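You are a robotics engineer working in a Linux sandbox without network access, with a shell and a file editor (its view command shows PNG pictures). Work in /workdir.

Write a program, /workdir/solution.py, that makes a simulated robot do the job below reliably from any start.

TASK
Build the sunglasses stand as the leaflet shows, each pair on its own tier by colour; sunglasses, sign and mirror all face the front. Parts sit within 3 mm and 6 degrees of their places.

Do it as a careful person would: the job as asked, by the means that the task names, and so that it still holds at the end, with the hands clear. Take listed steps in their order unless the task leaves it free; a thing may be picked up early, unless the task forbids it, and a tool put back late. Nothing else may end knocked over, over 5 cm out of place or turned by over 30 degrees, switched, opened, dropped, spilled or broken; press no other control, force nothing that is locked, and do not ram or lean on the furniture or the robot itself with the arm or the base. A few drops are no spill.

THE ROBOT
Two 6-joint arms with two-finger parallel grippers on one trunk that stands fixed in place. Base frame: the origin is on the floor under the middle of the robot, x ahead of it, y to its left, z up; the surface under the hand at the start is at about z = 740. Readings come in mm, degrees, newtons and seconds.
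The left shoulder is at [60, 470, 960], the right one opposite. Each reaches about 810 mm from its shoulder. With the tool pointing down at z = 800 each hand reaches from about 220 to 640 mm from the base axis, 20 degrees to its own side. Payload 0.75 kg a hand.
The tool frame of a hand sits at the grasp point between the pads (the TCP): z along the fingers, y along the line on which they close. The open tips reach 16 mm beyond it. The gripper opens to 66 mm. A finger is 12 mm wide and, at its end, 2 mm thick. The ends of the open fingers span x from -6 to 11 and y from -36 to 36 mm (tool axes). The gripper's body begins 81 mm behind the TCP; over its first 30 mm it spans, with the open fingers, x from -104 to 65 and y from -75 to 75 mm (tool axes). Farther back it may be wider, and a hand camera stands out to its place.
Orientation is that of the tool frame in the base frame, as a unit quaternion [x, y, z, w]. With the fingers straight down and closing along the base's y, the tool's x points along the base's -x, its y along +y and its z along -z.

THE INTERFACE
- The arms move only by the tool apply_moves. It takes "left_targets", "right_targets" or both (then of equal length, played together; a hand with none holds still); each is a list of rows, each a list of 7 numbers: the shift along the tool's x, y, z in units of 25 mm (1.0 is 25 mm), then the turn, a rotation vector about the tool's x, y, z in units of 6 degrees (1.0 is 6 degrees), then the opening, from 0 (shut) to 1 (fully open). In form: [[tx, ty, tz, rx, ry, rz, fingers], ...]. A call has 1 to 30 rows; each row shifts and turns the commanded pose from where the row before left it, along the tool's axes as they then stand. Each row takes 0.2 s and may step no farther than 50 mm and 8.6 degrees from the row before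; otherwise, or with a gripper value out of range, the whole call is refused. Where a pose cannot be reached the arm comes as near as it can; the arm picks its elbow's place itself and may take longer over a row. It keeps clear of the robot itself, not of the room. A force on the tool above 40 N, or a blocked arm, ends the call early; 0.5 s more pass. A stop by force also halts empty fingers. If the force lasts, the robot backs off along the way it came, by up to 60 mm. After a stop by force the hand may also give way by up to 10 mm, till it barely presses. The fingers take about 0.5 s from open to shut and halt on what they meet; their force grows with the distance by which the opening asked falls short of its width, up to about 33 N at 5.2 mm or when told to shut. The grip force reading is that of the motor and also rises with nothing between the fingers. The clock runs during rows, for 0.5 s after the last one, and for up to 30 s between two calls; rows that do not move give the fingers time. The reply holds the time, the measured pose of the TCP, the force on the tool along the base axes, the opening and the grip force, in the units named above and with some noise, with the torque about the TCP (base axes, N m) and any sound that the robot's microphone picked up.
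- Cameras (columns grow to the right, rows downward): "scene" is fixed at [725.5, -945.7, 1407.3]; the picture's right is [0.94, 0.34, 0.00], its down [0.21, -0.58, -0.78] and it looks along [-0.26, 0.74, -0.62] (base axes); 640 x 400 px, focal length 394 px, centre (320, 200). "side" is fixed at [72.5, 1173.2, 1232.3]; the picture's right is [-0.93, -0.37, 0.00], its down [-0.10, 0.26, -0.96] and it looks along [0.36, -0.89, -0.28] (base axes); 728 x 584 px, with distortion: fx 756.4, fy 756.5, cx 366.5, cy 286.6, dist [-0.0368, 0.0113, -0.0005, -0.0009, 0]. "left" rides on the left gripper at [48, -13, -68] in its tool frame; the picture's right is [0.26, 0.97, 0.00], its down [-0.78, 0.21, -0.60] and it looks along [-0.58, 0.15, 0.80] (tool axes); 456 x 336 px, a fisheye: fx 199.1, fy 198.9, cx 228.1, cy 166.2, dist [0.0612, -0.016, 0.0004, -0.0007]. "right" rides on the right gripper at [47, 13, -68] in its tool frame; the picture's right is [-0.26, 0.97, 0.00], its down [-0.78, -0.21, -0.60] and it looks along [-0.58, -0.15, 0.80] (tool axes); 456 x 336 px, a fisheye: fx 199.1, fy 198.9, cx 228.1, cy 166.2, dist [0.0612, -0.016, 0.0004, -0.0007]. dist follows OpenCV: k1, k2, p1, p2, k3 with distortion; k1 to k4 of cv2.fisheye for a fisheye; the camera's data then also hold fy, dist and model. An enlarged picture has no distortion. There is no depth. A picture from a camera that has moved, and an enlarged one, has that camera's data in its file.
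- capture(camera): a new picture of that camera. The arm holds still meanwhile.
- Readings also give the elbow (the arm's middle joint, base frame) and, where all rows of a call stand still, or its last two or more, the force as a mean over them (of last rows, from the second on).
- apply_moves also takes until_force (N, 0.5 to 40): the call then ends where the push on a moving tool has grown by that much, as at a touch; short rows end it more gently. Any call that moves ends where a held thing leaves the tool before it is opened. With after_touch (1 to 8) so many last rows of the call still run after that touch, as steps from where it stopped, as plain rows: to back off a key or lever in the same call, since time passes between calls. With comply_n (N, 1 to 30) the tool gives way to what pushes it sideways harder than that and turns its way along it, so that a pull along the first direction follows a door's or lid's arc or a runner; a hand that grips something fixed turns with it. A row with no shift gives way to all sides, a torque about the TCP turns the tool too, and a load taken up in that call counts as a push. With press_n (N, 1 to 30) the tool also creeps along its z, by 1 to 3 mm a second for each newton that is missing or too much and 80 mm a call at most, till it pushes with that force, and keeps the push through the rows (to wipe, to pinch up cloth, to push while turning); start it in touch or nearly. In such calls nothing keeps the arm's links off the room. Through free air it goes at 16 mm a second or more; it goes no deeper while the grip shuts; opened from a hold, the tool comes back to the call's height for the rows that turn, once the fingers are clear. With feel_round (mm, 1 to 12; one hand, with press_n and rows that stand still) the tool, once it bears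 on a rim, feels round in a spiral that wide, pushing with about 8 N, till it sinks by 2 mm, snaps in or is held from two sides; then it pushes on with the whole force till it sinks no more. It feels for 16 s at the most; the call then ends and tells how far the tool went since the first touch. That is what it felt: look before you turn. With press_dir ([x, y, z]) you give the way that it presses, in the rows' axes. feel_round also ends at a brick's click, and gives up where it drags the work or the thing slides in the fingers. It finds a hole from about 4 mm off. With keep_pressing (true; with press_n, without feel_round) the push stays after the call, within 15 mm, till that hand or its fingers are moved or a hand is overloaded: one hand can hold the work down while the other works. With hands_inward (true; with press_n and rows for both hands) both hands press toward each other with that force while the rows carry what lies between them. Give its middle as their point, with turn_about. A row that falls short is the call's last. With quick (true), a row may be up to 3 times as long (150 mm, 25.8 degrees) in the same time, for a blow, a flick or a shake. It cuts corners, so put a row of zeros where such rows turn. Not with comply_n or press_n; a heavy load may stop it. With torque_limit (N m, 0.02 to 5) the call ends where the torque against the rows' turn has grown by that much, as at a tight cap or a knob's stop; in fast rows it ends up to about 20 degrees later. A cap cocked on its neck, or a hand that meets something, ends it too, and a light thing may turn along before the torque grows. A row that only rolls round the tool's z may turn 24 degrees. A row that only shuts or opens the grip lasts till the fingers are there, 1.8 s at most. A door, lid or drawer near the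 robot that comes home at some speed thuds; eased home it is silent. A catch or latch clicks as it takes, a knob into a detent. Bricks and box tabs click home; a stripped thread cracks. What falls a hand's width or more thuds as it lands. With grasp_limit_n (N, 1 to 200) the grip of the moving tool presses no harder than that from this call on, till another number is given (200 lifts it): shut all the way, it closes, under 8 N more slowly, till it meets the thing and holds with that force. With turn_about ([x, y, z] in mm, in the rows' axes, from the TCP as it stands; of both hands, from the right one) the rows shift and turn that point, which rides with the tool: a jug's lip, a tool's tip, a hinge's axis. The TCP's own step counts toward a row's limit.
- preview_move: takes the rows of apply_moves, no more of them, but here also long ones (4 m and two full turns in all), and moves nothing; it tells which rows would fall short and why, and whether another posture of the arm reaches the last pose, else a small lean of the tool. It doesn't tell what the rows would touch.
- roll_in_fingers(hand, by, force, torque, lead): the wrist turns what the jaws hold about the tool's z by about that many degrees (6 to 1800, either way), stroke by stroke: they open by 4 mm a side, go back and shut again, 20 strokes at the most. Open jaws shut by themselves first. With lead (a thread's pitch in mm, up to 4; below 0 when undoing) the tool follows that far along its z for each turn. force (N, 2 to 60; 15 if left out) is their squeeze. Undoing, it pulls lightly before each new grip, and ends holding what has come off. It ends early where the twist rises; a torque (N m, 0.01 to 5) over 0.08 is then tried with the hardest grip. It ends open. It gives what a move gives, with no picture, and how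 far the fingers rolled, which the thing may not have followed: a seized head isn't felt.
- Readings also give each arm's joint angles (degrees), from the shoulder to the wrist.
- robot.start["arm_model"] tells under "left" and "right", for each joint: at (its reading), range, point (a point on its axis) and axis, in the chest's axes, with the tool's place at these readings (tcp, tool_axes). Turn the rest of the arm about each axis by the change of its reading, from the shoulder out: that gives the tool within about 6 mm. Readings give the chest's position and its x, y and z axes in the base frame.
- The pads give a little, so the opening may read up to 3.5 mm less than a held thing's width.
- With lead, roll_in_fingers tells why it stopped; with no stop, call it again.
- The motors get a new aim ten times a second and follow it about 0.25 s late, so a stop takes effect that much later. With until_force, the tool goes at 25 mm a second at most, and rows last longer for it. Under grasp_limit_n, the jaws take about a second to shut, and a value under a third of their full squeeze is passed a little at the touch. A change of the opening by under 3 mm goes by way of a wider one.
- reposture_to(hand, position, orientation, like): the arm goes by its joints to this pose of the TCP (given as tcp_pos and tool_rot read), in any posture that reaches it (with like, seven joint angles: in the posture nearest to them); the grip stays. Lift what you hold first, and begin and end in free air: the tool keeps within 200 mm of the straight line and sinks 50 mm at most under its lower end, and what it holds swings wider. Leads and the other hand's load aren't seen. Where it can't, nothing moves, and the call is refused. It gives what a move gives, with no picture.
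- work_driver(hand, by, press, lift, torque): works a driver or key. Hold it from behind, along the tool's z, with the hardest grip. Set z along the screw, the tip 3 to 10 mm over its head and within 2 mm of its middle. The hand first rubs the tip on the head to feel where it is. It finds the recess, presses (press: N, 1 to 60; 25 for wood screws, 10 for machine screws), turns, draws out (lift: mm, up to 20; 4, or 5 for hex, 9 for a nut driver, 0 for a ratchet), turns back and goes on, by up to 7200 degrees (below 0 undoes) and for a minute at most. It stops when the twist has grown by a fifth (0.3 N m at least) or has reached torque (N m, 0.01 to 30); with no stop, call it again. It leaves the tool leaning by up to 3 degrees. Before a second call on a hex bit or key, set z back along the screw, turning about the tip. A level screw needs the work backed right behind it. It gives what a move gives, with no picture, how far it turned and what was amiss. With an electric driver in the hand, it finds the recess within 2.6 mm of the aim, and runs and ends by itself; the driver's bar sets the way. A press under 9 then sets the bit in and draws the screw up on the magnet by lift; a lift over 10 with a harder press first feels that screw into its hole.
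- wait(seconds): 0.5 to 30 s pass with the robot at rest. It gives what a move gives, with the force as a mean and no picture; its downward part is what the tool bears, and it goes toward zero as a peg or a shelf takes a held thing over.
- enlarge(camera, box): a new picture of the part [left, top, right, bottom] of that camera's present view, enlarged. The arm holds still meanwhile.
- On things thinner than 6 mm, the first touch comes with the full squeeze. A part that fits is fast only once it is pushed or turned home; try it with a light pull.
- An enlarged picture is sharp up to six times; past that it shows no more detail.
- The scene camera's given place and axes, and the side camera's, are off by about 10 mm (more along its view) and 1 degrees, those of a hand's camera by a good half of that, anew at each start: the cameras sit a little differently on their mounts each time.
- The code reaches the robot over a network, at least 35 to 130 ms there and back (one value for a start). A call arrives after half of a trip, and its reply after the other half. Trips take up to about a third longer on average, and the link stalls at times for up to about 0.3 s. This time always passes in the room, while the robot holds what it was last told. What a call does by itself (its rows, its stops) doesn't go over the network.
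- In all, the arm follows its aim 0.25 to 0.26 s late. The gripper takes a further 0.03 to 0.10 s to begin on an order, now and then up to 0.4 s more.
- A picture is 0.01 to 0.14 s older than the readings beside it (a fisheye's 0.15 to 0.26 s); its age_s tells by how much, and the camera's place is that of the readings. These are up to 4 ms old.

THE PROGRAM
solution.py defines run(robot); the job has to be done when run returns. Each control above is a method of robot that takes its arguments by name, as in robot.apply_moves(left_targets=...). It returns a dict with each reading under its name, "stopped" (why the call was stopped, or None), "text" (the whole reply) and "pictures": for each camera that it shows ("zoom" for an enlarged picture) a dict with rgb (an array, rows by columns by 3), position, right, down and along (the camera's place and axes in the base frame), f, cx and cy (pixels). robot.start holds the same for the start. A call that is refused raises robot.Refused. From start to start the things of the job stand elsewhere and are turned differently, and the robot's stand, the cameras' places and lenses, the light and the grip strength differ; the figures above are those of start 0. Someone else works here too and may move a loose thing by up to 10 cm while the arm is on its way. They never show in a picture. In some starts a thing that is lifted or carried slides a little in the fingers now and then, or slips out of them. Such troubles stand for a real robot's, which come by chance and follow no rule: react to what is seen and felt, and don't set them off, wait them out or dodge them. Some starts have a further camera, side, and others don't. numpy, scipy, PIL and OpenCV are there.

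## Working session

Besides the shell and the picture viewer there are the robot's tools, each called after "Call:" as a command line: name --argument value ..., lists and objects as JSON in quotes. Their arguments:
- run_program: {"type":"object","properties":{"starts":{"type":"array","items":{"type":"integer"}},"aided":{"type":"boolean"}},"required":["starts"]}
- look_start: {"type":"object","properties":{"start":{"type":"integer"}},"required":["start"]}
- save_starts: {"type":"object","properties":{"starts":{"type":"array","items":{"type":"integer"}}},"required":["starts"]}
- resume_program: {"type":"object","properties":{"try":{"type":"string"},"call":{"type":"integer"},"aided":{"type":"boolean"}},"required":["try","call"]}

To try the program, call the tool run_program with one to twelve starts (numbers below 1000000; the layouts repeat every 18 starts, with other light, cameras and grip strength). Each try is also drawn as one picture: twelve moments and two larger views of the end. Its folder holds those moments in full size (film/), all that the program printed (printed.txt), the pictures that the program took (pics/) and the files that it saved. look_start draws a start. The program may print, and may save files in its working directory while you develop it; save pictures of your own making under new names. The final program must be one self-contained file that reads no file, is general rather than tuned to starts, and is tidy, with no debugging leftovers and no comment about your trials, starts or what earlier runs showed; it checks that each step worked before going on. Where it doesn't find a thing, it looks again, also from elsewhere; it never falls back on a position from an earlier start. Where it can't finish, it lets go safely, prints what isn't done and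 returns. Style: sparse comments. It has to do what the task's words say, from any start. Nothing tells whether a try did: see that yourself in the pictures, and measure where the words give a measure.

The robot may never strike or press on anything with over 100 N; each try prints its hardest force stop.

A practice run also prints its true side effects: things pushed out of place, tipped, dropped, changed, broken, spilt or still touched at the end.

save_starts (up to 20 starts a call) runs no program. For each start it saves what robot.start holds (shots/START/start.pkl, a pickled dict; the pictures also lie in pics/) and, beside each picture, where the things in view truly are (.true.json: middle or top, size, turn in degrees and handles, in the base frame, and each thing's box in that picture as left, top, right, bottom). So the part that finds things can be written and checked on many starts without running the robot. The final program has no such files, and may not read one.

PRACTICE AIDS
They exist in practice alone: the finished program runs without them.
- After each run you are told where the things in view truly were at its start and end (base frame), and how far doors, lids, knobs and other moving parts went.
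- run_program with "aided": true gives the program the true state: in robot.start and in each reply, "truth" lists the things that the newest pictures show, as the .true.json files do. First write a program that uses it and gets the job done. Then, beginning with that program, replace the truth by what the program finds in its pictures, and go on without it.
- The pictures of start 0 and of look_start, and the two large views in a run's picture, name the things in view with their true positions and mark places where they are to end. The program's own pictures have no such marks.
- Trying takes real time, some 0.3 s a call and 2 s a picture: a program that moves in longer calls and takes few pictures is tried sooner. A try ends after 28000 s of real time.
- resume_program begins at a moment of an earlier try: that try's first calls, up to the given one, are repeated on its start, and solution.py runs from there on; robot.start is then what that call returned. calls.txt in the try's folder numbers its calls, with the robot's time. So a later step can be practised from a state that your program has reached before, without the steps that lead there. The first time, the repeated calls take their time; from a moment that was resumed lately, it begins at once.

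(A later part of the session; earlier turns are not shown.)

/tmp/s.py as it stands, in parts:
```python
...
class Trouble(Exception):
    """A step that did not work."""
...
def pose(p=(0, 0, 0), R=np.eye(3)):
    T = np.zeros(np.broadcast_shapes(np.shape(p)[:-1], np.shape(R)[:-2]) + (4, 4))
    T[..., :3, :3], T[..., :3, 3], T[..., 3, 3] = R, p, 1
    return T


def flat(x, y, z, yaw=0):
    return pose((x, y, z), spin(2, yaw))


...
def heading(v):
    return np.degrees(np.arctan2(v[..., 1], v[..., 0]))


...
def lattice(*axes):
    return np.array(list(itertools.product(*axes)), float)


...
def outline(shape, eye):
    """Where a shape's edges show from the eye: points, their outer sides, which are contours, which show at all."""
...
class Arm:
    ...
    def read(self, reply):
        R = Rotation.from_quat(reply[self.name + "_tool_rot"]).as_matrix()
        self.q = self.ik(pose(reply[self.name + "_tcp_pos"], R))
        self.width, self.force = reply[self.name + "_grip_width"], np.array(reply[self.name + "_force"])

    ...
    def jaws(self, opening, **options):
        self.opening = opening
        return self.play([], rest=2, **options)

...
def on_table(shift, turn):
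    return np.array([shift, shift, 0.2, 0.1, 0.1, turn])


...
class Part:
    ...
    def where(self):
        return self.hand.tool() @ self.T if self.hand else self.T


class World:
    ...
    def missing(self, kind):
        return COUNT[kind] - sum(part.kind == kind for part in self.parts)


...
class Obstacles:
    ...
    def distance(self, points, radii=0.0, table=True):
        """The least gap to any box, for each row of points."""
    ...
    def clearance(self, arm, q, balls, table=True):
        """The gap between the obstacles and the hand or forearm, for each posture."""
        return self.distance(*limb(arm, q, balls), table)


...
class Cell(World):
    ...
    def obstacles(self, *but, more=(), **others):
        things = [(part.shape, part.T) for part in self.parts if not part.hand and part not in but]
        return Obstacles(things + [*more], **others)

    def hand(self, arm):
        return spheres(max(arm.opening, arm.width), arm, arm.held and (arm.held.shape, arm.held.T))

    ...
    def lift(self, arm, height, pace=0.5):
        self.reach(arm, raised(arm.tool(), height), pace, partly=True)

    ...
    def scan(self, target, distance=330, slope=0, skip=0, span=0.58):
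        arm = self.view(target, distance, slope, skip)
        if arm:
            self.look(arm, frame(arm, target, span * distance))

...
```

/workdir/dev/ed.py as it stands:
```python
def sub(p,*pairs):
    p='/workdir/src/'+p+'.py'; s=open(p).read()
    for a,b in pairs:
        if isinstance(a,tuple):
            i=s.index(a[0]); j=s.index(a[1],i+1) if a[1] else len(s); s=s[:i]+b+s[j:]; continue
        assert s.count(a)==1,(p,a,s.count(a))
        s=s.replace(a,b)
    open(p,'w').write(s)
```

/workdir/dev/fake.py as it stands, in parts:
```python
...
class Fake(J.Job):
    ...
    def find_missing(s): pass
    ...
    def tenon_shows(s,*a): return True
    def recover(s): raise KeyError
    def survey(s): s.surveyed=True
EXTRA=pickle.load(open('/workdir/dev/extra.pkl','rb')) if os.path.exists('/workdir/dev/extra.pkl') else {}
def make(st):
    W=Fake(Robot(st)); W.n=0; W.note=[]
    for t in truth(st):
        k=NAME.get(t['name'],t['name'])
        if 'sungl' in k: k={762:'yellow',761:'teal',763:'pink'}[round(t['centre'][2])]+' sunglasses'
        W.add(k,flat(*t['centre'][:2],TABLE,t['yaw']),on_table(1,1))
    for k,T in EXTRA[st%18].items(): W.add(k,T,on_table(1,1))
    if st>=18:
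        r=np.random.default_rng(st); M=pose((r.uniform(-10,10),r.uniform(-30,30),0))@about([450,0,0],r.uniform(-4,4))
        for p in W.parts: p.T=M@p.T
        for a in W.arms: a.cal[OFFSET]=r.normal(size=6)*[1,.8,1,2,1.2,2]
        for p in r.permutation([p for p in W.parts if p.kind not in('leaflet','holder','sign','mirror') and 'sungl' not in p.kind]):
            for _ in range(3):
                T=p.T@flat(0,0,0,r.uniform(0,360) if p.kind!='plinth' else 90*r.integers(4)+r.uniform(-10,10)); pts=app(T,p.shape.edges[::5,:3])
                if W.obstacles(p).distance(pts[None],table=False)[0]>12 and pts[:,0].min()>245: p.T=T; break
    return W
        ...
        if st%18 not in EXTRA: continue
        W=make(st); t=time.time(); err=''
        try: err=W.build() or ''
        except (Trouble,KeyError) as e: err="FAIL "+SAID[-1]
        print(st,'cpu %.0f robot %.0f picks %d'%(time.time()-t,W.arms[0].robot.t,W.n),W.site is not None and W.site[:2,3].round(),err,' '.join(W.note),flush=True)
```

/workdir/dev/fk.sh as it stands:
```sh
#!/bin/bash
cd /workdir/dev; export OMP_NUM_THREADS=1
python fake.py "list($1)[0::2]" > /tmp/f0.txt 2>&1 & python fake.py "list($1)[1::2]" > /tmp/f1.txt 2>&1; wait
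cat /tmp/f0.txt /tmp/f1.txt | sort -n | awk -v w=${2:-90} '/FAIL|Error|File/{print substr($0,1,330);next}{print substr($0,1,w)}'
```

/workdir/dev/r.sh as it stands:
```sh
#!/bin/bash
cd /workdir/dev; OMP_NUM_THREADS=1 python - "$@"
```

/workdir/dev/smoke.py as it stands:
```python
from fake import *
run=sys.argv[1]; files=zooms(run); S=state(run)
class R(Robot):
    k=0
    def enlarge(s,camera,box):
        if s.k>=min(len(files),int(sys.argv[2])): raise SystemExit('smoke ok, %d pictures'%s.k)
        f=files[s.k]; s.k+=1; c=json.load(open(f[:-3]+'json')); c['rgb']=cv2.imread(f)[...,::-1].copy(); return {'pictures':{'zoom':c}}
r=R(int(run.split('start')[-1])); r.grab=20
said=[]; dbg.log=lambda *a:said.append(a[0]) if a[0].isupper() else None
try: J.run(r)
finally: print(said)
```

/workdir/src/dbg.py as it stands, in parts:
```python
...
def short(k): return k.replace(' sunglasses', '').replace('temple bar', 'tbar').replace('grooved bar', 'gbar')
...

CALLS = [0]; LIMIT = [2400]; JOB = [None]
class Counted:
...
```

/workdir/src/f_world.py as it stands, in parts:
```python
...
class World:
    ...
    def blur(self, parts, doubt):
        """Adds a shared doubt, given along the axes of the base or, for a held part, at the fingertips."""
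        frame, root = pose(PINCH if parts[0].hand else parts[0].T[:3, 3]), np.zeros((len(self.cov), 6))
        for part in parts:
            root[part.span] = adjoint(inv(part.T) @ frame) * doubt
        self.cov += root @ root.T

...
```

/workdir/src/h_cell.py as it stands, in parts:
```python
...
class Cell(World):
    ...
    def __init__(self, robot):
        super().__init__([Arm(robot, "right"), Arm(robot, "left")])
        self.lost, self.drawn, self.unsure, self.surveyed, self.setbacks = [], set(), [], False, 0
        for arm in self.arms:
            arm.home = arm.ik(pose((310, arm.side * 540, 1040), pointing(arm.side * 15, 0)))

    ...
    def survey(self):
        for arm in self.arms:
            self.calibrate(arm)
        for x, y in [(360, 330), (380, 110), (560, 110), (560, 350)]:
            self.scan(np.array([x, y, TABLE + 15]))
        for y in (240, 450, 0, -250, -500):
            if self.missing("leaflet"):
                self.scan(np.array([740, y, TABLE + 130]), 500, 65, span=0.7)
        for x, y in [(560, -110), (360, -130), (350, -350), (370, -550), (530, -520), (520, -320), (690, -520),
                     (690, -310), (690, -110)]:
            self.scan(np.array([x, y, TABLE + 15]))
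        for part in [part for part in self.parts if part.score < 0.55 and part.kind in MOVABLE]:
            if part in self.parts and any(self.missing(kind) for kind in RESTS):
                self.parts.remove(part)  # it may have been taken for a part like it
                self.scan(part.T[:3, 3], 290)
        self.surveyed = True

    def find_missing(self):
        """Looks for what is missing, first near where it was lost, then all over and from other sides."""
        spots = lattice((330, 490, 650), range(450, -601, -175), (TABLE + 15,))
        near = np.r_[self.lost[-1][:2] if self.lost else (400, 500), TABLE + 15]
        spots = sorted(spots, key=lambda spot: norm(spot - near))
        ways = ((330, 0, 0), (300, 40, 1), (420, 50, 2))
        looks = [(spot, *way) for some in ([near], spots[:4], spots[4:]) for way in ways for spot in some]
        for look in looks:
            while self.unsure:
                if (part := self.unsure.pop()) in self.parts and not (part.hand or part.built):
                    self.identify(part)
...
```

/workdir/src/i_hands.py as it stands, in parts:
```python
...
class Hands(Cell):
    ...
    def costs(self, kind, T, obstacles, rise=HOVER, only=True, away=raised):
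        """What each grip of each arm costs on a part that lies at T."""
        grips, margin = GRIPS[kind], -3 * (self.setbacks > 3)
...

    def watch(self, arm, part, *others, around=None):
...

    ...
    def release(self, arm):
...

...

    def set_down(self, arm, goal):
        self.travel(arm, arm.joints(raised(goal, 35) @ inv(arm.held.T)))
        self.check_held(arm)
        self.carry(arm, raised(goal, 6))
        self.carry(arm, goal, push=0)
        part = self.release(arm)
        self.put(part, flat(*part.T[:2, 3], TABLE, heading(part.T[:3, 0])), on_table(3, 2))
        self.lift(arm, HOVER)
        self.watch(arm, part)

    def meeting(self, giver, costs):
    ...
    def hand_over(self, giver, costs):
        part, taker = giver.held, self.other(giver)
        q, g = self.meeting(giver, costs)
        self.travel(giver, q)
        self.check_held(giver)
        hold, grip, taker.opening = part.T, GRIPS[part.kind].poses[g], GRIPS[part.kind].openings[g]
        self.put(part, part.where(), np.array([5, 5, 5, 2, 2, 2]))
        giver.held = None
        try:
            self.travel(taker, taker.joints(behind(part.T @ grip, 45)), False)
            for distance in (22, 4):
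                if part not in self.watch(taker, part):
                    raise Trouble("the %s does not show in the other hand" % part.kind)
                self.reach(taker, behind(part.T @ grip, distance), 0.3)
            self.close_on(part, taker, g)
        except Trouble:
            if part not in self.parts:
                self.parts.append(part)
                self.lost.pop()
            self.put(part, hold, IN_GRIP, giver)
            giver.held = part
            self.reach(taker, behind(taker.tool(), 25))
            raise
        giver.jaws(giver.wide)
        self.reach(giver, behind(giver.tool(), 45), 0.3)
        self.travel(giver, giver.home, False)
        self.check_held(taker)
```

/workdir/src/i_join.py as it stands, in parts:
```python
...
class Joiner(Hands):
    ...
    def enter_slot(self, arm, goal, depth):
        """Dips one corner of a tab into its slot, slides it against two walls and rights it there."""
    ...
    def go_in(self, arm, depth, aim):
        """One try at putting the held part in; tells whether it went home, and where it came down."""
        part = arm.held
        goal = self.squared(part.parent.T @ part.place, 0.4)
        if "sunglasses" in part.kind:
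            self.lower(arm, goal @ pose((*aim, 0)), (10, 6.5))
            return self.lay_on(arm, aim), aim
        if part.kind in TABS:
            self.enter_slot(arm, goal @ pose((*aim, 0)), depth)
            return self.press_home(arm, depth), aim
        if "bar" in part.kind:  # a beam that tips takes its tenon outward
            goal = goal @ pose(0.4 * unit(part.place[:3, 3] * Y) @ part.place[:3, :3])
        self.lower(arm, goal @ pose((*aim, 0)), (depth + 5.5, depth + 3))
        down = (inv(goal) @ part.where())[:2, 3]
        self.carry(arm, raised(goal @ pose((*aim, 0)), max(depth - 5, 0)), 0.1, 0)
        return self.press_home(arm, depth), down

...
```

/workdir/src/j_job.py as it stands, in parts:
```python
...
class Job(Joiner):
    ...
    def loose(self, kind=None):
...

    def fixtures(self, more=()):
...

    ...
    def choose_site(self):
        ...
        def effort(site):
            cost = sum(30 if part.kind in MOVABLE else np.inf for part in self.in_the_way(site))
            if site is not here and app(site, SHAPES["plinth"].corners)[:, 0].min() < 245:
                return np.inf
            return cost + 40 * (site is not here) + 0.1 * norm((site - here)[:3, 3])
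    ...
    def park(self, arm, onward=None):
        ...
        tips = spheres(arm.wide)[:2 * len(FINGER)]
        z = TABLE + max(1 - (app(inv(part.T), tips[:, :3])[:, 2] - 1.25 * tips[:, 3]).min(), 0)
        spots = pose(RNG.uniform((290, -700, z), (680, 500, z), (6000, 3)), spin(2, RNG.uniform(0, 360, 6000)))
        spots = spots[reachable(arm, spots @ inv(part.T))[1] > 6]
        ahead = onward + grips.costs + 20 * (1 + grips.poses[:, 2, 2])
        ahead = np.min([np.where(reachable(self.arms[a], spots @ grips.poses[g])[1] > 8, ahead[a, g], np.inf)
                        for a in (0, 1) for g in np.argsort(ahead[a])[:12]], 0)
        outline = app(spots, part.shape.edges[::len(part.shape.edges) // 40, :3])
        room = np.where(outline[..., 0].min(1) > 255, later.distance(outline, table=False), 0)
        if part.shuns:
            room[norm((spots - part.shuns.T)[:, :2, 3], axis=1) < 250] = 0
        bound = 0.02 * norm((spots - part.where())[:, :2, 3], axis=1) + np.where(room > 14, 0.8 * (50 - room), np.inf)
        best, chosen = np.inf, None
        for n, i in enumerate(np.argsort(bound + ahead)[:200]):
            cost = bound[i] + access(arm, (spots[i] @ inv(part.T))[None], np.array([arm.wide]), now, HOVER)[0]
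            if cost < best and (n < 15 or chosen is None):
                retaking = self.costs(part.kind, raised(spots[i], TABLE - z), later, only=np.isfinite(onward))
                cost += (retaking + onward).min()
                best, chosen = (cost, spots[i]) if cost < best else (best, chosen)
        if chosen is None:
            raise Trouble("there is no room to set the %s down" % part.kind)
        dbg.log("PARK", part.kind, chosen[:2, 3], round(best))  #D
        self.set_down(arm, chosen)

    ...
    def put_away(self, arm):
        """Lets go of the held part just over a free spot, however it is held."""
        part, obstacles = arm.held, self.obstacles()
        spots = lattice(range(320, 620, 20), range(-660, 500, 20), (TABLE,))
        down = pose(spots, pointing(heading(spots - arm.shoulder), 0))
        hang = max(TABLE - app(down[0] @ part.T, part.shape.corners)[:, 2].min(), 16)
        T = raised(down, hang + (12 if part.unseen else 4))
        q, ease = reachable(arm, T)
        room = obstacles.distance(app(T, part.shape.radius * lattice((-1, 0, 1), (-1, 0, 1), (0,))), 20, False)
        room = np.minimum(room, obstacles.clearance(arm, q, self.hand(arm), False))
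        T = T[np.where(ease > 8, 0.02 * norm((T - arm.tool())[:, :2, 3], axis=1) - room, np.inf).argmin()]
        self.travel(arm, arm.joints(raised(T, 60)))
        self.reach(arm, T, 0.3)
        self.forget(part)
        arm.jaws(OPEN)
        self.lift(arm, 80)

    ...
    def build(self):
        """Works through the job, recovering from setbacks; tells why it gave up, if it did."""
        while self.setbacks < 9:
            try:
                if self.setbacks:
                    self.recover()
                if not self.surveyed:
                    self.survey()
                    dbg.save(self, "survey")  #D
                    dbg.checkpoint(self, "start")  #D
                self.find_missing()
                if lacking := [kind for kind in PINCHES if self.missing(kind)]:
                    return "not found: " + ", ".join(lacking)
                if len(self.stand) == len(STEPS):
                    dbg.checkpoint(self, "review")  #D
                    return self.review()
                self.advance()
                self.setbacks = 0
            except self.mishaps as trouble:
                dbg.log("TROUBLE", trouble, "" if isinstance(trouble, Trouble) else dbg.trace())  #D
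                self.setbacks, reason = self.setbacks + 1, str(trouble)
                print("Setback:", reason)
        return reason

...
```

```bash
cd /workdir/dev; PYTHONPATH=. python - <<'EOF'
from ed import sub
sub('f_world',
('''        frame, root = pose(PINCH if parts[0].hand else parts[0].T[:3, 3]), np.zeros((len(self.cov), 6))
''','''        frame, root = pose(PINCH if parts[0].hand else parts[0].T[:3, 3]), np.zeros((len(self.cov), 6))
        if parts[0].hand and parts[0].kind in TABS and parts[0].hand.width < 8:  # a plate lies flat on the pads
            doubt = np.tile((1, 0.3), 3) * doubt
'''))
sub('h_cell',
('''        self.lost, self.drawn, self.unsure, self.surveyed, self.setbacks = [], set(), [], False, 0
''','''        self.lost, self.drawn, self.unsure, self.bounds, self.setbacks = [], set(), [], None, 0
'''),
('''                self.scan(part.T[:3, 3], 290)
        self.surveyed = True
''','''                self.scan(part.T[:3, 3], 290)
        self.find_missing()
        self.mark_bounds()

    def mark_bounds(self):
        """The table's edge and other people's things may lie just beyond the stretch that the kit is laid out on."""
        corners = np.vstack([app(part.T, part.shape.corners)[:, :2] for part in self.parts if part.kind in PINCHES])
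        self.bounds = corners.min(0) - [5, 150], corners.max(0) + [50, 110]

    def within(self, points):
        """How far inside these bounds each row of points lies."""
        return np.minimum(points[..., :2] - self.bounds[0], self.bounds[1] - points[..., :2]).min((-2, -1))
'''))
sub('j_job',
('if not self.surveyed:','if not self.bounds:'),
('room = np.where(outline[..., 0].min(1) > 255, later.distance(outline, table=False), 0)',
 'room = np.where(self.within(outline) > 0, later.distance(outline, table=False), 0)'),
('''            if site is not here and app(site, SHAPES["plinth"].corners)[:, 0].min() < 245:
''','''            corners = app(site, SHAPES["plinth"].corners)
            if site is not here and (corners[:, 0].min() < 245 or self.within(corners) < -25):
'''),
('''        room = obstacles.distance(app(T, part.shape.radius * lattice((-1, 0, 1), (-1, 0, 1), (0,))), 20, False)
        room = np.minimum(room, obstacles.clearance(arm, q, self.hand(arm), False))
''','''        square = app(T, part.shape.radius * lattice((-1, 0, 1), (-1, 0, 1), (0,)))
        room = np.min([obstacles.distance(square, 20, False), self.within(square),
                       obstacles.clearance(arm, q, self.hand(arm), False)], 0)
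'''))
sub('i_hands',
('''    def set_down(self, arm, goal):''','''    def hold_again(self, arm, part, T):
        if part not in self.parts:
            self.parts.append(part)
            self.lost.pop()
        self.put(part, T, IN_GRIP, arm)
        arm.held = part

    def set_down(self, arm, goal):'''),
('''        part = self.release(arm)
        self.put(part, flat(*part.T[:2, 3], TABLE, heading(part.T[:3, 0])), on_table(3, 2))
        self.lift(arm, HOVER)
        self.watch(arm, part)
''','''        hold, width = arm.held.T, arm.width
        part = self.release(arm)
        self.put(part, flat(*part.T[:2, 3], TABLE, heading(part.T[:3, 0])), on_table(3, 2))
        self.lift(arm, HOVER)
        if part not in self.watch(arm, part) and (part in self.parts or self.missing(part.kind)):
            arm.jaws(0)
            if abs(arm.width - width) < min(2, width - 1):
                self.hold_again(arm, part, hold)
                raise Trouble("the %s has come along on a finger" % part.kind)
            arm.jaws(arm.wide)
'''),
('''            if part not in self.parts:
                self.parts.append(part)
                self.lost.pop()
            self.put(part, hold, IN_GRIP, giver)
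            giver.held = part
''','''            self.hold_again(giver, part, hold)
'''))
sub('i_join',
('self.enter_slot(arm, goal @ pose((*aim, 0)), depth)','self.enter_slot(arm, goal @ pose((*2.2 * aim, 0)), depth)'))
EOF
sed -i 's/    def survey(s): s.surveyed=True/    def survey(s): s.mark_bounds()/' fake.py; grep -n surveyed *.py ../src/*.py | grep -v solution_032; ./fk.sh "range(18)" 210
```

```text
0 cpu 35 robot 1024 picks 24 [348.  10.]  (teL0) (poR0) plR0 siL18 beR9 tbR0 gbR0 yeL0 poR0 beR0 tbR0 (gbR45s) gbR18 teL9 poR18 beR-27 tbR-9 (gbR36s) gbR18 (piL0) piL27 poL-45 caR-27 miL36
1 cpu 33 robot 996 picks 23 [378. -68.]  (poR0) (beR0) plR9 siL-18 beR0 tbR9 gbR36 yeL-18 poR0 beR0 tbR18 (gbR27s) gbR0 teR-18 poR0 beR18 tbR36 (gbR-45s) gbR0 piL-27 poL36 caR36 miL45
2 cpu 34 robot 974 picks 22 [348. -20.]  (gbR0) (poR0) plL-45 siL0 beR0 tbR9 gbR0 yeL0 poR0 beR0 tbR18 (gbR45s) gbR0 teL0 poR9 beR18 tbR36 gbR-45 piL9 poR18 caR27 miL45
3 cpu 37 robot 1020 picks 24 [330.  28.]  (poR0) (poR0) (poR0) plR9 siL0 beR0 tbR0 gbR-18 yeL0 poR0 beR0 tbR0 gbR-27 teL0 poR0 beR9 (tbR45s) tbR0 (gbR45s) gbR45 piL0 poR18 caR45 miL45
4 cpu 29 robot 937 picks 20 [348.  -2.]  plR0 siL27 beR0 tbR18 gbR18 yeL9 poR0 beR18 tbR36 gbR18 teL36 poR54 beR18 (tbR36s) tbR36 gbR-9 piL45 poR-54 caR45 miL45
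5 cpu 36 robot 1063 picks 24 [360. -80.]  (poR0) plR0 (gbR-45s) siL9 beR0 tbR0 gbR0 yeL18 poR0 beR0 (tbR-45s) tbR0 gbR0 teL18 poR18 beR0 (tbR36) tbR9 gbR18 (piL27) piL27 poL45 caR18 miL54
6 cpu 8 robot 17 picks 1 [348.  -8.] FAIL there is no room to set the teal sunglasses down teL0
7 cpu 43 robot 1195 picks 29 [330. -32.]  siL9 (teR0) (poR0) (poR0) (piL0) (poR-9) plR-45 siL45 PASS siR-27 beR0 tbR9 gbR0 yeL18 poR0 beR0 tbR18 gbR36 teR0 poR0 beR9 tbR36 (gbR45s) gbR0 (piL0) piL54 poR9 caR36 
8 cpu 40 robot 1022 picks 24 [ 330. -110.]  (gbR0) plR0 (gbR45s) siL0 beR0 tbR0 gbR0 yeL18 poR0 beR0 tbR0 gbR0 teR0 poR-9 beR27 (tbR45s) tbR0 gbR18 (piL45) piR36 poL45 caR9 miL27 PASS miR-36
9 cpu 37 robot 1151 picks 25 [577. 121.]  (gbL0) (piL0) siL36 beL18 (tbR0) tbL9 gbL18 yeL27 poL27 beL-36 (tbR0) tbL9 gbL45 teL27 poL18 beL-54 (tbR45) tbL18 (gbR45s) gbL36 piL36 poL36 (caR0) caL45 miL54
10 cpu 45 robot 1088 picks 26 [348.  88.]  (teL0) (piL0) plR27 plL0 siL18 beR18 tbR9 gbR27 yeL0 poL9 beR18 tbR9 gbR27 teL0 poR27 beR27 (tbR45s) tbR18 (gbL-45s) gbL0 piL9 poR36 caR54 miL45 PASS miR-90 PASS miL18
11 cpu 41 robot 1141 picks 26 [348.  -8.]  (poL0) (teL0) (poL0) (poR0) plR27 siL18 beR0 tbR36 gbR0 yeL9 poL0 beR9 tbR45 PASS tbL36 gbR0 (teL0) teL18 poL0 beR27 tbR27 PASS tbL36 gbR36 piL-36 poR18 caR36 miL45
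12 cpu 32 robot 1003 picks 23 [348.  58.]  (teL0) (piL0) (piL0) plL0 siL0 beR9 tbR0 gbR18 yeL0 poL0 beR27 tbR9 gbR27 teL0 poR36 beR45 tbR18 (gbR-45s) gbR27 piL9 poR27 caR36 miL18
13 cpu 37 robot 961 picks 21 [348. -32.]  (poR0) plR27 siL45 PASS siR36 beR0 tbR18 gbR0 yeL27 poL0 beR0 tbR27 gbR0 teL36 poR0 beR18 tbR36 gbR45 piL45 poR36 caR54 miL54
14 cpu 30 robot 950 picks 21 [432. -35.]  (poR45) (gbR-36) siL0 beR9 tbR18 gbR0 yeL9 poR9 beR18 tbR27 gbR27 teL18 poR27 beR27 tbR36 (gbR45s) gbR9 piL27 poL45 caR36 miL-81
15 cpu 11 robot 49 picks 2 [348. -20.] FAIL there is no room to set the teal sunglasses down (poL0) teL0
16 cpu 39 robot 1100 picks 25 [360. -20.]  (teL0) (poR0) plR27 siL36 PASS siR-27 beR0 tbR18 gbR36 yeL27 poL0 beR9 tbR27 gbR-36 teL45 poR9 beR18 (tbR45s) tbR36 (gbR-36s) gbR0 piL-54 poR-18 caR45 miL9 PASS miR72
17 cpu 33 robot 990 picks 23 [348. -92.]  siL45 (poR0) plR0 siL27 beR0 tbR0 gbR0 yeL18 poR0 beR0 tbR0 gbR0 teL18 poR0 beR0 (tbR45s) tbR9 (gbR-45s) gbR0 piL27 poL45 caR18 miL54
```

```bash
cd /workdir/dev; PYTHONPATH=. python - <<'EOF'
from ed import sub
sub('j_job',
('room = np.where(self.within(outline) > 0, later.distance(outline, table=False), 0)',
 'room = np.where(outline[..., 0].min(1) > self.bounds[0][0], later.distance(outline, table=False), 0)'),
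('''        best, chosen = np.inf, None
        for n, i in''','''        bound -= 1.5 * np.minimum(self.within(outline), 0)
        best, chosen = np.inf, None
        for n, i in'''),
('''round(best))  #D
        self.set_down''','''round(best), self.within(app(chosen, part.shape.corners)).round(), app(chosen, part.shape.corners)[:, 1].max().round())  #D
        self.set_down'''))
EOF
export OMP_NUM_THREADS=1; (python fake.py "[6,7]" v | grep -E "PARK|cpu" | cut -c1-200) > /tmp/a & (python fake.py "[15,12]" v | grep -E "PARK|cpu"| cut -c1-200) > /tmp/b; wait; cat /tmp/a /tmp/b
```

```text
PARK teal sunglasses [513.52 244.93] 32 73.0 338.0
PARK post [ 329.9  -323.88] 9 8.0 -305.0
6 cpu 32 robot 1025 picks 22 [336. -20.]  (teL0) (poR0) plR0 plR0 siL-27 beR0 tbR18 gbR0 yeL18 poR0 beR0 tbR36 gbR18 teL27 poR9 beR45 tbR36 gbR18 piL-45 poL27 caR45 miL45
PARK teal sunglasses [ 346.8  -563.78] 16 -1.0 -558.0
PARK post [ 589.74 -305.7 ] 11 209.0 -281.0
PARK post [ 349.3 -660.7] 15 54.0 -634.0
PARK pink sunglasses [510.21 301.  ] 8 31.0 419.0
PARK post [ 588.49 -631.52] 17 92.0 -610.0
PARK grooved bar [ 621.31 -411.84] 32 151.0 -362.0
7 cpu 37 robot 1159 picks 28 [330. -32.]  siL9 (teR0) (poR0) (poR0) (piL0) (poR-9) plR-45 siL45 PASS siR-27 beR0 tbR9 gbR0 yeL18 poR0 beR0 tbR18 gbR36 teR0 poR0 beR9 tbR36 (gbR45s) gbR0 piL54 poR-9 ca
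PARK post [588.54 300.27] 10 152.0 327.0
PARK teal sunglasses [426.25 433.05] 40 1.0 478.0
PARK pink sunglasses [499.72 187.59] 35 166.0 213.0
PARK pink sunglasses [631.52 425.44] 57 -17.0 496.0
PARK post [ 509.43 -188.38] 9 218.0 -169.0
15 cpu 36 robot 1061 picks 24 [348. -20.]  (poL0) (teL0) (piL9) (piL0) (poR18) plR-45 siL0 beR0 tbR9 gbR0 yeL0 poR0 beR0 tbR9 gbR36 teL0 poL18 beR18 tbR18 gbR36 piL9 poL-36 caR27 miL45
PARK teal sunglasses [630.32 476.83] 22 18.0 527.0
PARK pink sunglasses [510.59 140.39] 11 185.0 289.0
PARK grooved bar [ 458.59 -130.04] 45 142.0 -107.0
12 cpu 30 robot 989 picks 22 [348.  58.]  (teL0) (piL0) plL0 siL0 beR9 tbR0 gbR18 yeL0 poL0 beR27 tbR9 gbR27 teL0 poR36 beR45 tbR18 (gbR-45s) gbR27 piL0 poR27 caR36 miL18
```

```bash
cd /workdir/dev; sed -i "s/    def recover(s): raise KeyError/    def recover(s): s.note.append('!'); super().recover()/; s/try: err=W.build() or ''/try: err=W.build(); err='FAIL '+err if err else ''/" fake.py; sed -i "s/W=make(st); t=time.time(); err=''/W=make(st); t=time.time(); err=''; SAID.clear()/; s/err,' '.join(W.note),flush/err,set(SAID) or '',' '.join(W.note),flush/" fake.py; timeout 570 ./fk.sh "range(18,40)" 130
```

```text
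18 cpu 30 robot 638 picks 16 [348. -20.] FAIL the grooved bar is out of reach {'the grooved bar is out of reach'} (teL0) (poR0) plR0 siL27 beR9 tbR0 gbR0 yeL18 poR0 beR0 tbR0 gbR27 teL27 poR0 beR36 tbR0 ! ! ! ! ! ! ! !
19 cpu 34 robot 1002 picks 23 [360.  28.]   (teL0) (poR0) plR9 siL0 beR0 tbR0 gbR18 yeL0 poL0 beR9 tbR0 gbR-45 teL0 poR9 beR9 tbR0
20 cpu 37 robot 986 picks 22 [348.  28.]   (gbR0) (poR0) plL45 siL0 beR0 tbR0 gbR9 yeL0 poR0 beR9 tbR0 gbR-36 teL0 poR9 beR18 tbR2
21 cpu 39 robot 1071 picks 24 [330. -20.]   (poR0) (poR0) (poR0) plR18 siL-27 beR0 tbR18 gbR27 yeL18 poR0 beR18 tbR27 (gbR36s) gbR
22 cpu 31 robot 957 picks 21 [330.  40.]   (teL0) plR0 siL0 beR0 tbR0 gbR9 yeL0 poR0 beR0 tbR0 gbR18 teL0 poR36 beR18 (tbR36s) tbR
23 cpu 38 robot 1062 picks 25 [348.  58.]   (poL0) (teL0) (poR0) plR18 siL0 beR9 tbR0 gbR18 yeL0 poL0 beR18 tbR36 gbR27 teL0 poR18
24 cpu 35 robot 1055 picks 25 [378.  -8.]   (teL0) (poR0) plR0 siL18 beR0 tbR9 gbR0 yeL9 poR0 beR0 tbR27 gbR-9 teL18 poR9 (beR45s)
25 cpu 35 robot 1073 picks 24 [342.  10.]   siL18 (teR0) (poR0) (piL0) (poR0) plR18 siL9 beR0 tbR0 gbR9 yeL0 poR0 beR0 tbR0 gbR18 
26 cpu 42 robot 1034 picks 24 [348. -62.]   (gbR0) (poL0) (teR0) plR0 siL18 beR0 tbR0 gbR0 yeL18 poR0 beR18 tbR0 gbR9 teR0 poL18 b
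27 cpu 40 robot 1075 picks 25 [360.  58.]   (gbL0) (poL0) (poR0) plL18 siL0 beL18 tbR-9 gbL0 yeL0 poL0 beR-18 tbR-9 (gbR-27s) gbR1
28 cpu 38 robot 1076 picks 25 [348.  58.]   (teL0) (piL0) plR18 siL9 beR9 tbR0 gbR18 yeL0 poL0 beR27 tbR0 gbR18 teL0 poR27 beR45 (
29 cpu 48 robot 1114 picks 27 [330. -20.]   (beR0) (poL0) (teL0) (poL0) (poR0) plR18 siL0 beR0 tbR0 gbR0 yeL0 poR0 beR0 (tbR36) tb
30 cpu 32 robot 946 picks 21 [348. 100.]   (teL0) (piL0) plL0 siL0 beR18 tbR27 gbR27 yeL0 poL0 beR27 tbR27 gbR27 teL0 poL0 beR27 t
31 cpu 35 robot 993 picks 23 [348.  10.]   (teL0) (piL0) (poR0) plR18 siL0 beR0 tbR0 gbR9 yeL0 poL0 beR0 tbR0 gbR18 teL0 poR0 beR9
32 cpu 37 robot 1058 picks 24 [330. -50.]   (poR0) (beR18) plR18 siL-27 beR0 tbR9 gbR-27 yeL18 poR0 beR0 tbR36 (gbR36s) gbR0 teL27
33 cpu 35 robot 782 picks 19 [348.  22.] FAIL the grooved bar is out of reach {'the grooved bar is out of reach'} (poL0) (teL0) (poR9) (piL-9) plR45 siL0 beR9 tbR18 gbR0 yeL0 poL0 beR18 tbR27 (gbR45s) gbR0 teL0 poR18 beR27 tbR36 ! ! ! ! ! ! ! !
34 cpu 33 robot 986 picks 23 [348.  40.]   (teL0) (poR0) plR27 siL0 beR0 tbR0 gbR27 yeL0 poL0 beR9 tbR0 (gbR-36s) gbR27 teL0 poR9 
35 cpu 31 robot 941 picks 22 [348. -98.]   siL36 (poR0) plR0 siL18 beR0 tbR0 gbR0 yeL18 poR0 beR0 tbR9 gbR0 teL18 poR0 beR0 tbR45 
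36 cpu 34 robot 1043 picks 24 [348.  -8.]   (teL0) (poR0) plR0 siL18 beR9 tbR0 gbR0 yeL9 poR0 beR0 tbR0 (gbR45s) gbR0 teL18 poR0 b
37 cpu 27 robot 619 picks 15 [459. -26.] FAIL the grooved bar is out of reach {'the grooved bar is out of reach'} siL9 (beR0) siL0 beR9 tbR0 gbR18 yeL18 poR9 beR18 tbR0 gbR36 teR27 poR18 beR27 tbR9 ! ! ! ! ! ! ! !
38 cpu 32 robot 954 picks 22 [348.  40.]  {'the grooved bar is out of reach'} (poR0) plL-36 siL0 beR0 tbR0 gbR9 yeL0 poR9 beR18 tb
39 cpu 35 robot 1076 picks 25 [330. -20.]   (poR0) (poL0) (poR0) plR18 siL-18 beR0 tbR27 gbR27 yeL9 poR0 beR0 tbR45 PASS tbL-27 gb
```

```bash
cd /workdir; dev/r.sh <<'EOF'
from fake import *
for st in list(range(18))+list(range(18,72)):
    W=make(st); W.mark_bounds(); out=[]
    for p in W.loose():
        if p.kind in J.MOVABLE:
            W.setbacks=0; c=W.costs(p.kind,p.T,W.fixtures(),only=J.GRIPS[p.kind].upright).min()
            W.setbacks=4; c2=W.costs(p.kind,p.T,W.fixtures(),only=J.GRIPS[p.kind].upright).min()
            if c>135:
                a=min(W.arms,key=lambda a:norm(a.shoulder-p.T[:3,3])); d=p.T[:3,3]-a.shoulder
                out.append('%s %s r%.0f rel%.0f c%.0f/%.0f'%(dbg.short(p.kind),p.T[:2,3].round(),norm(d[:2]),(heading(p.T[:3,0])-heading(d)+90)%180-90,c,c2))
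    if out: print(st,out)
EOF
```

```text
5 ['tbar [ 700. -233.] r682 rel90 c162/162']
18 ['gbar [ 672. -125.] r703 rel-87 cinf/inf']
33 ['gbar [ 701. -202.] r695 rel87 cinf/inf']
37 ['gbar [640. -52.] r715 rel-78 cinf/inf']
38 ['gbar [ 717. -252.] r692 rel82 cinf/inf']
40 ['tbar [ 682. -138.] r705 rel-86 c168/168']
42 ['beam [ 743. -225.] r726 rel-27 cinf/inf']
```

```bash
cd /workdir/dev; python - <<'EOF'
s=open('fake.py').read()
s=s.replace('''    if st>=18:
''','''    if st>=100:
        r=np.random.default_rng(st); global POOL
        POOL=POOL or [make(i) for i in range(18)]
        mid=lambda V:np.mean([p.T[1,3] for p in V.parts if p.kind in('holder','leaflet') or 'sungl' in p.kind])
        y0=mid(W); edge=290 if st%18 in(6,16) else 245; old={p:p.T for p in W.parts}
        for _ in range(200):
            done=[p for p in W.parts if p.kind=='leaflet']; ok=True
            order=[W.the(k) for k in('holder','yellow sunglasses','teal sunglasses','pink sunglasses','plinth')]+[p for k in('beam','temple bar','grooved bar','cap','post') for p in W.parts if p.kind==k]
            for p in order:
                for n in range(60):
                    V=POOL[r.integers(18)]; q=r.choice([q for q in V.parts if q.kind==p.kind])
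                    yaw=heading(q.T[:3,0])+r.normal()*6
                    if p.kind in('grooved bar','cap','post') or p.kind in('beam','temple bar') and abs(yaw%180-90)>20: yaw=r.uniform(0,360)
                    if p.kind=='plinth': yaw+=90*r.integers(4)
                    T=flat(q.T[0,3]+r.normal()*12,q.T[1,3]+y0-mid(V)+r.normal()*15,TABLE,yaw); pts=app(T,p.shape.edges[::3,:3])
                    reach=min(norm((T[:3,3]-a.shoulder)[:2]) for a in W.arms)
                    if J.Obstacles([(d.shape,d.T) for d in done]).distance(pts[None],table=False)[0]>(14 if 'sungl' in p.kind else 19) and pts[:,0].min()>edge and T[0,3]<765 and reach<(720 if p.kind in('grooved bar','temple bar') else 700): p.T=T; done.append(p); break
                else: ok=False; break
            if ok: break
        for k in J.SLOTS: W.the(k).T=W.the('holder').T@inv(old[W.the('holder')])@old[W.the(k)]
        for a in W.arms: a.cal[OFFSET]=r.normal(size=6)*[1,.8,1,2,1.2,2]
    elif st>=18:
''').replace('def make(st):','POOL=None\ndef make(st):')
open('fake.py','w').write(s)
EOF
sed -i 's/LIMIT = \[2400\]/LIMIT = [4500]/' ../src/dbg.py; OMP_NUM_THREADS=1 python top.py "list(range(100,112))+[0,1,2]"
```

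```text
(no output)
```

View /workdir/v/m.png

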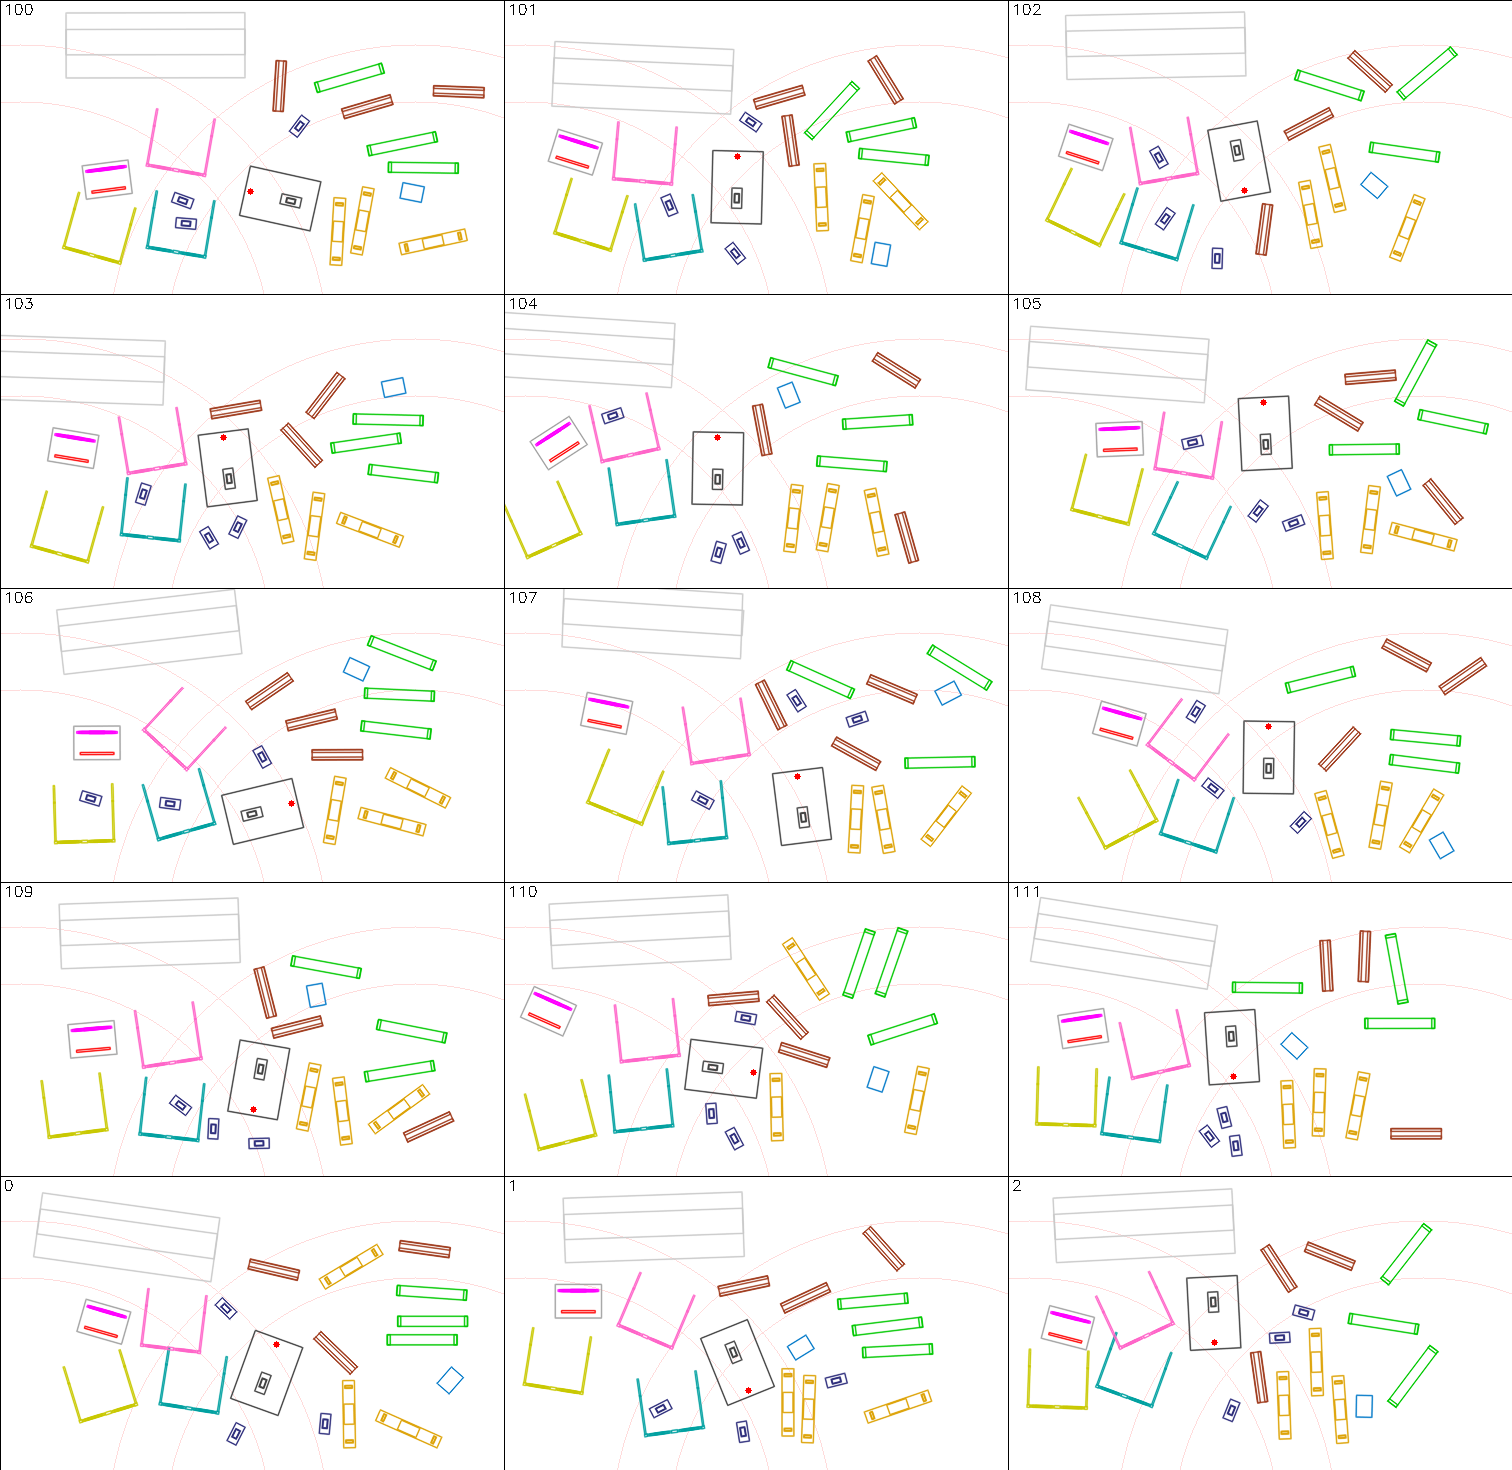

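```bash
cd /workdir; ls; ls src dev | head -80; wc -l src/*; cat dev/fk.sh; cat solution.py
```

```text
bak_ctx10a
bak_ctx11a
bak_ctx5
bak_ctx6
bak_ctx7a
bak_ctx7b
bak_ctx8a
bak_ctx9a
bak_ctx9b
dev
pics
runs
shots
solution.py
src
start0
v
dev:
P.pkl
__pycache__
ba.py
bb.py
build.py
cap.py
chk.py
dv.py
ed.py
extra.pkl
extra.py
fake.py
fk.sh
geo.py
gl.py
ident.py
inh.py
lg.sh
mo.py
mont.py
mosaic.py
off.py
ov.py
ov2.py
ov3.py
ov4.py
p1.py
p2.py
p3.py
p4.py
par.py
pm.py
r.sh
rep.py
res.py
res.txt
smoke.py
solution_032.py
stub.py
sum.sh
t1.pkl
t1.py
t2.py
t20.py
t21.py
t22.py
t3.pkl
t3.py
t4.py
t5.py
t6.py
top.py
tt.py
u1.py
u10.py
u2.py
u3.py
u4.py
u5.py
u6.py
u6b.py
u7.py
u8.py
u9.py
use.sh
vis.py
w1.py
w10.py
w11.py
w12.py
w13.py
w2.py
w3.py
w4.py
w5.py
w6.py
w7.py
w8.py
w9.py
      0 src/__pycache__
    105 src/a_geo.py
    163 src/b_shape.py
    114 src/c_parts.py
    243 src/d_vision.py
     65 src/dbg.py
    224 src/e_arm.py
    240 src/f_world.py
    202 src/g_plan.py
    249 src/h_cell.py
    245 src/i_hands.py
    262 src/i_join.py
    405 src/j_job.py
   2517 total
#!/bin/bash
cd /workdir/dev; export OMP_NUM_THREADS=1
python fake.py "list($1)[0::2]" > /tmp/f0.txt 2>&1 & python fake.py "list($1)[1::2]" > /tmp/f1.txt 2>&1; wait
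cat /tmp/f0.txt /tmp/f1.txt | sort -n | awk -v w=${2:-90} '/FAIL|Error|File/{print substr($0,1,330);next}{print substr($0,1,w)}'
import os, sys
os.environ['OMP_NUM_THREADS']=os.environ['OPENBLAS_NUM_THREADS']='1'
sys.path[:0]=['/workdir/src','/workdir/dev']
from j_job import runwc: src/__pycache__: Is a directory
```

```bash
cd /workdir/dev; time OMP_NUM_THREADS=1 python smoke.py 030_start160 25 2>&1 | tail -5; time python fake.py "[16]" 2>&1 | tail -5
```

```text
['MOUNT', 'MOUNT']
smoke ok, 25 pictures
16 cpu 44 robot 1090 picks 25 [360. -20.]   (teL0) (poR0) plR27 siL36 PASS siR-27 beR0 tbR18 gbR36 yeL27 poL0 beR9 tbR27 gbR-36 teL-45 poR9 beR18 (tbR45s) tbR36 (gbR-36s) gbR0 piL-54 poR-18 caR45 miL9 PASS miR72
real	0m37.598s
user	0m36.450s
sys	0m0.312s

real	0m45.543s
user	0m44.882s
sys	0m0.125s
```

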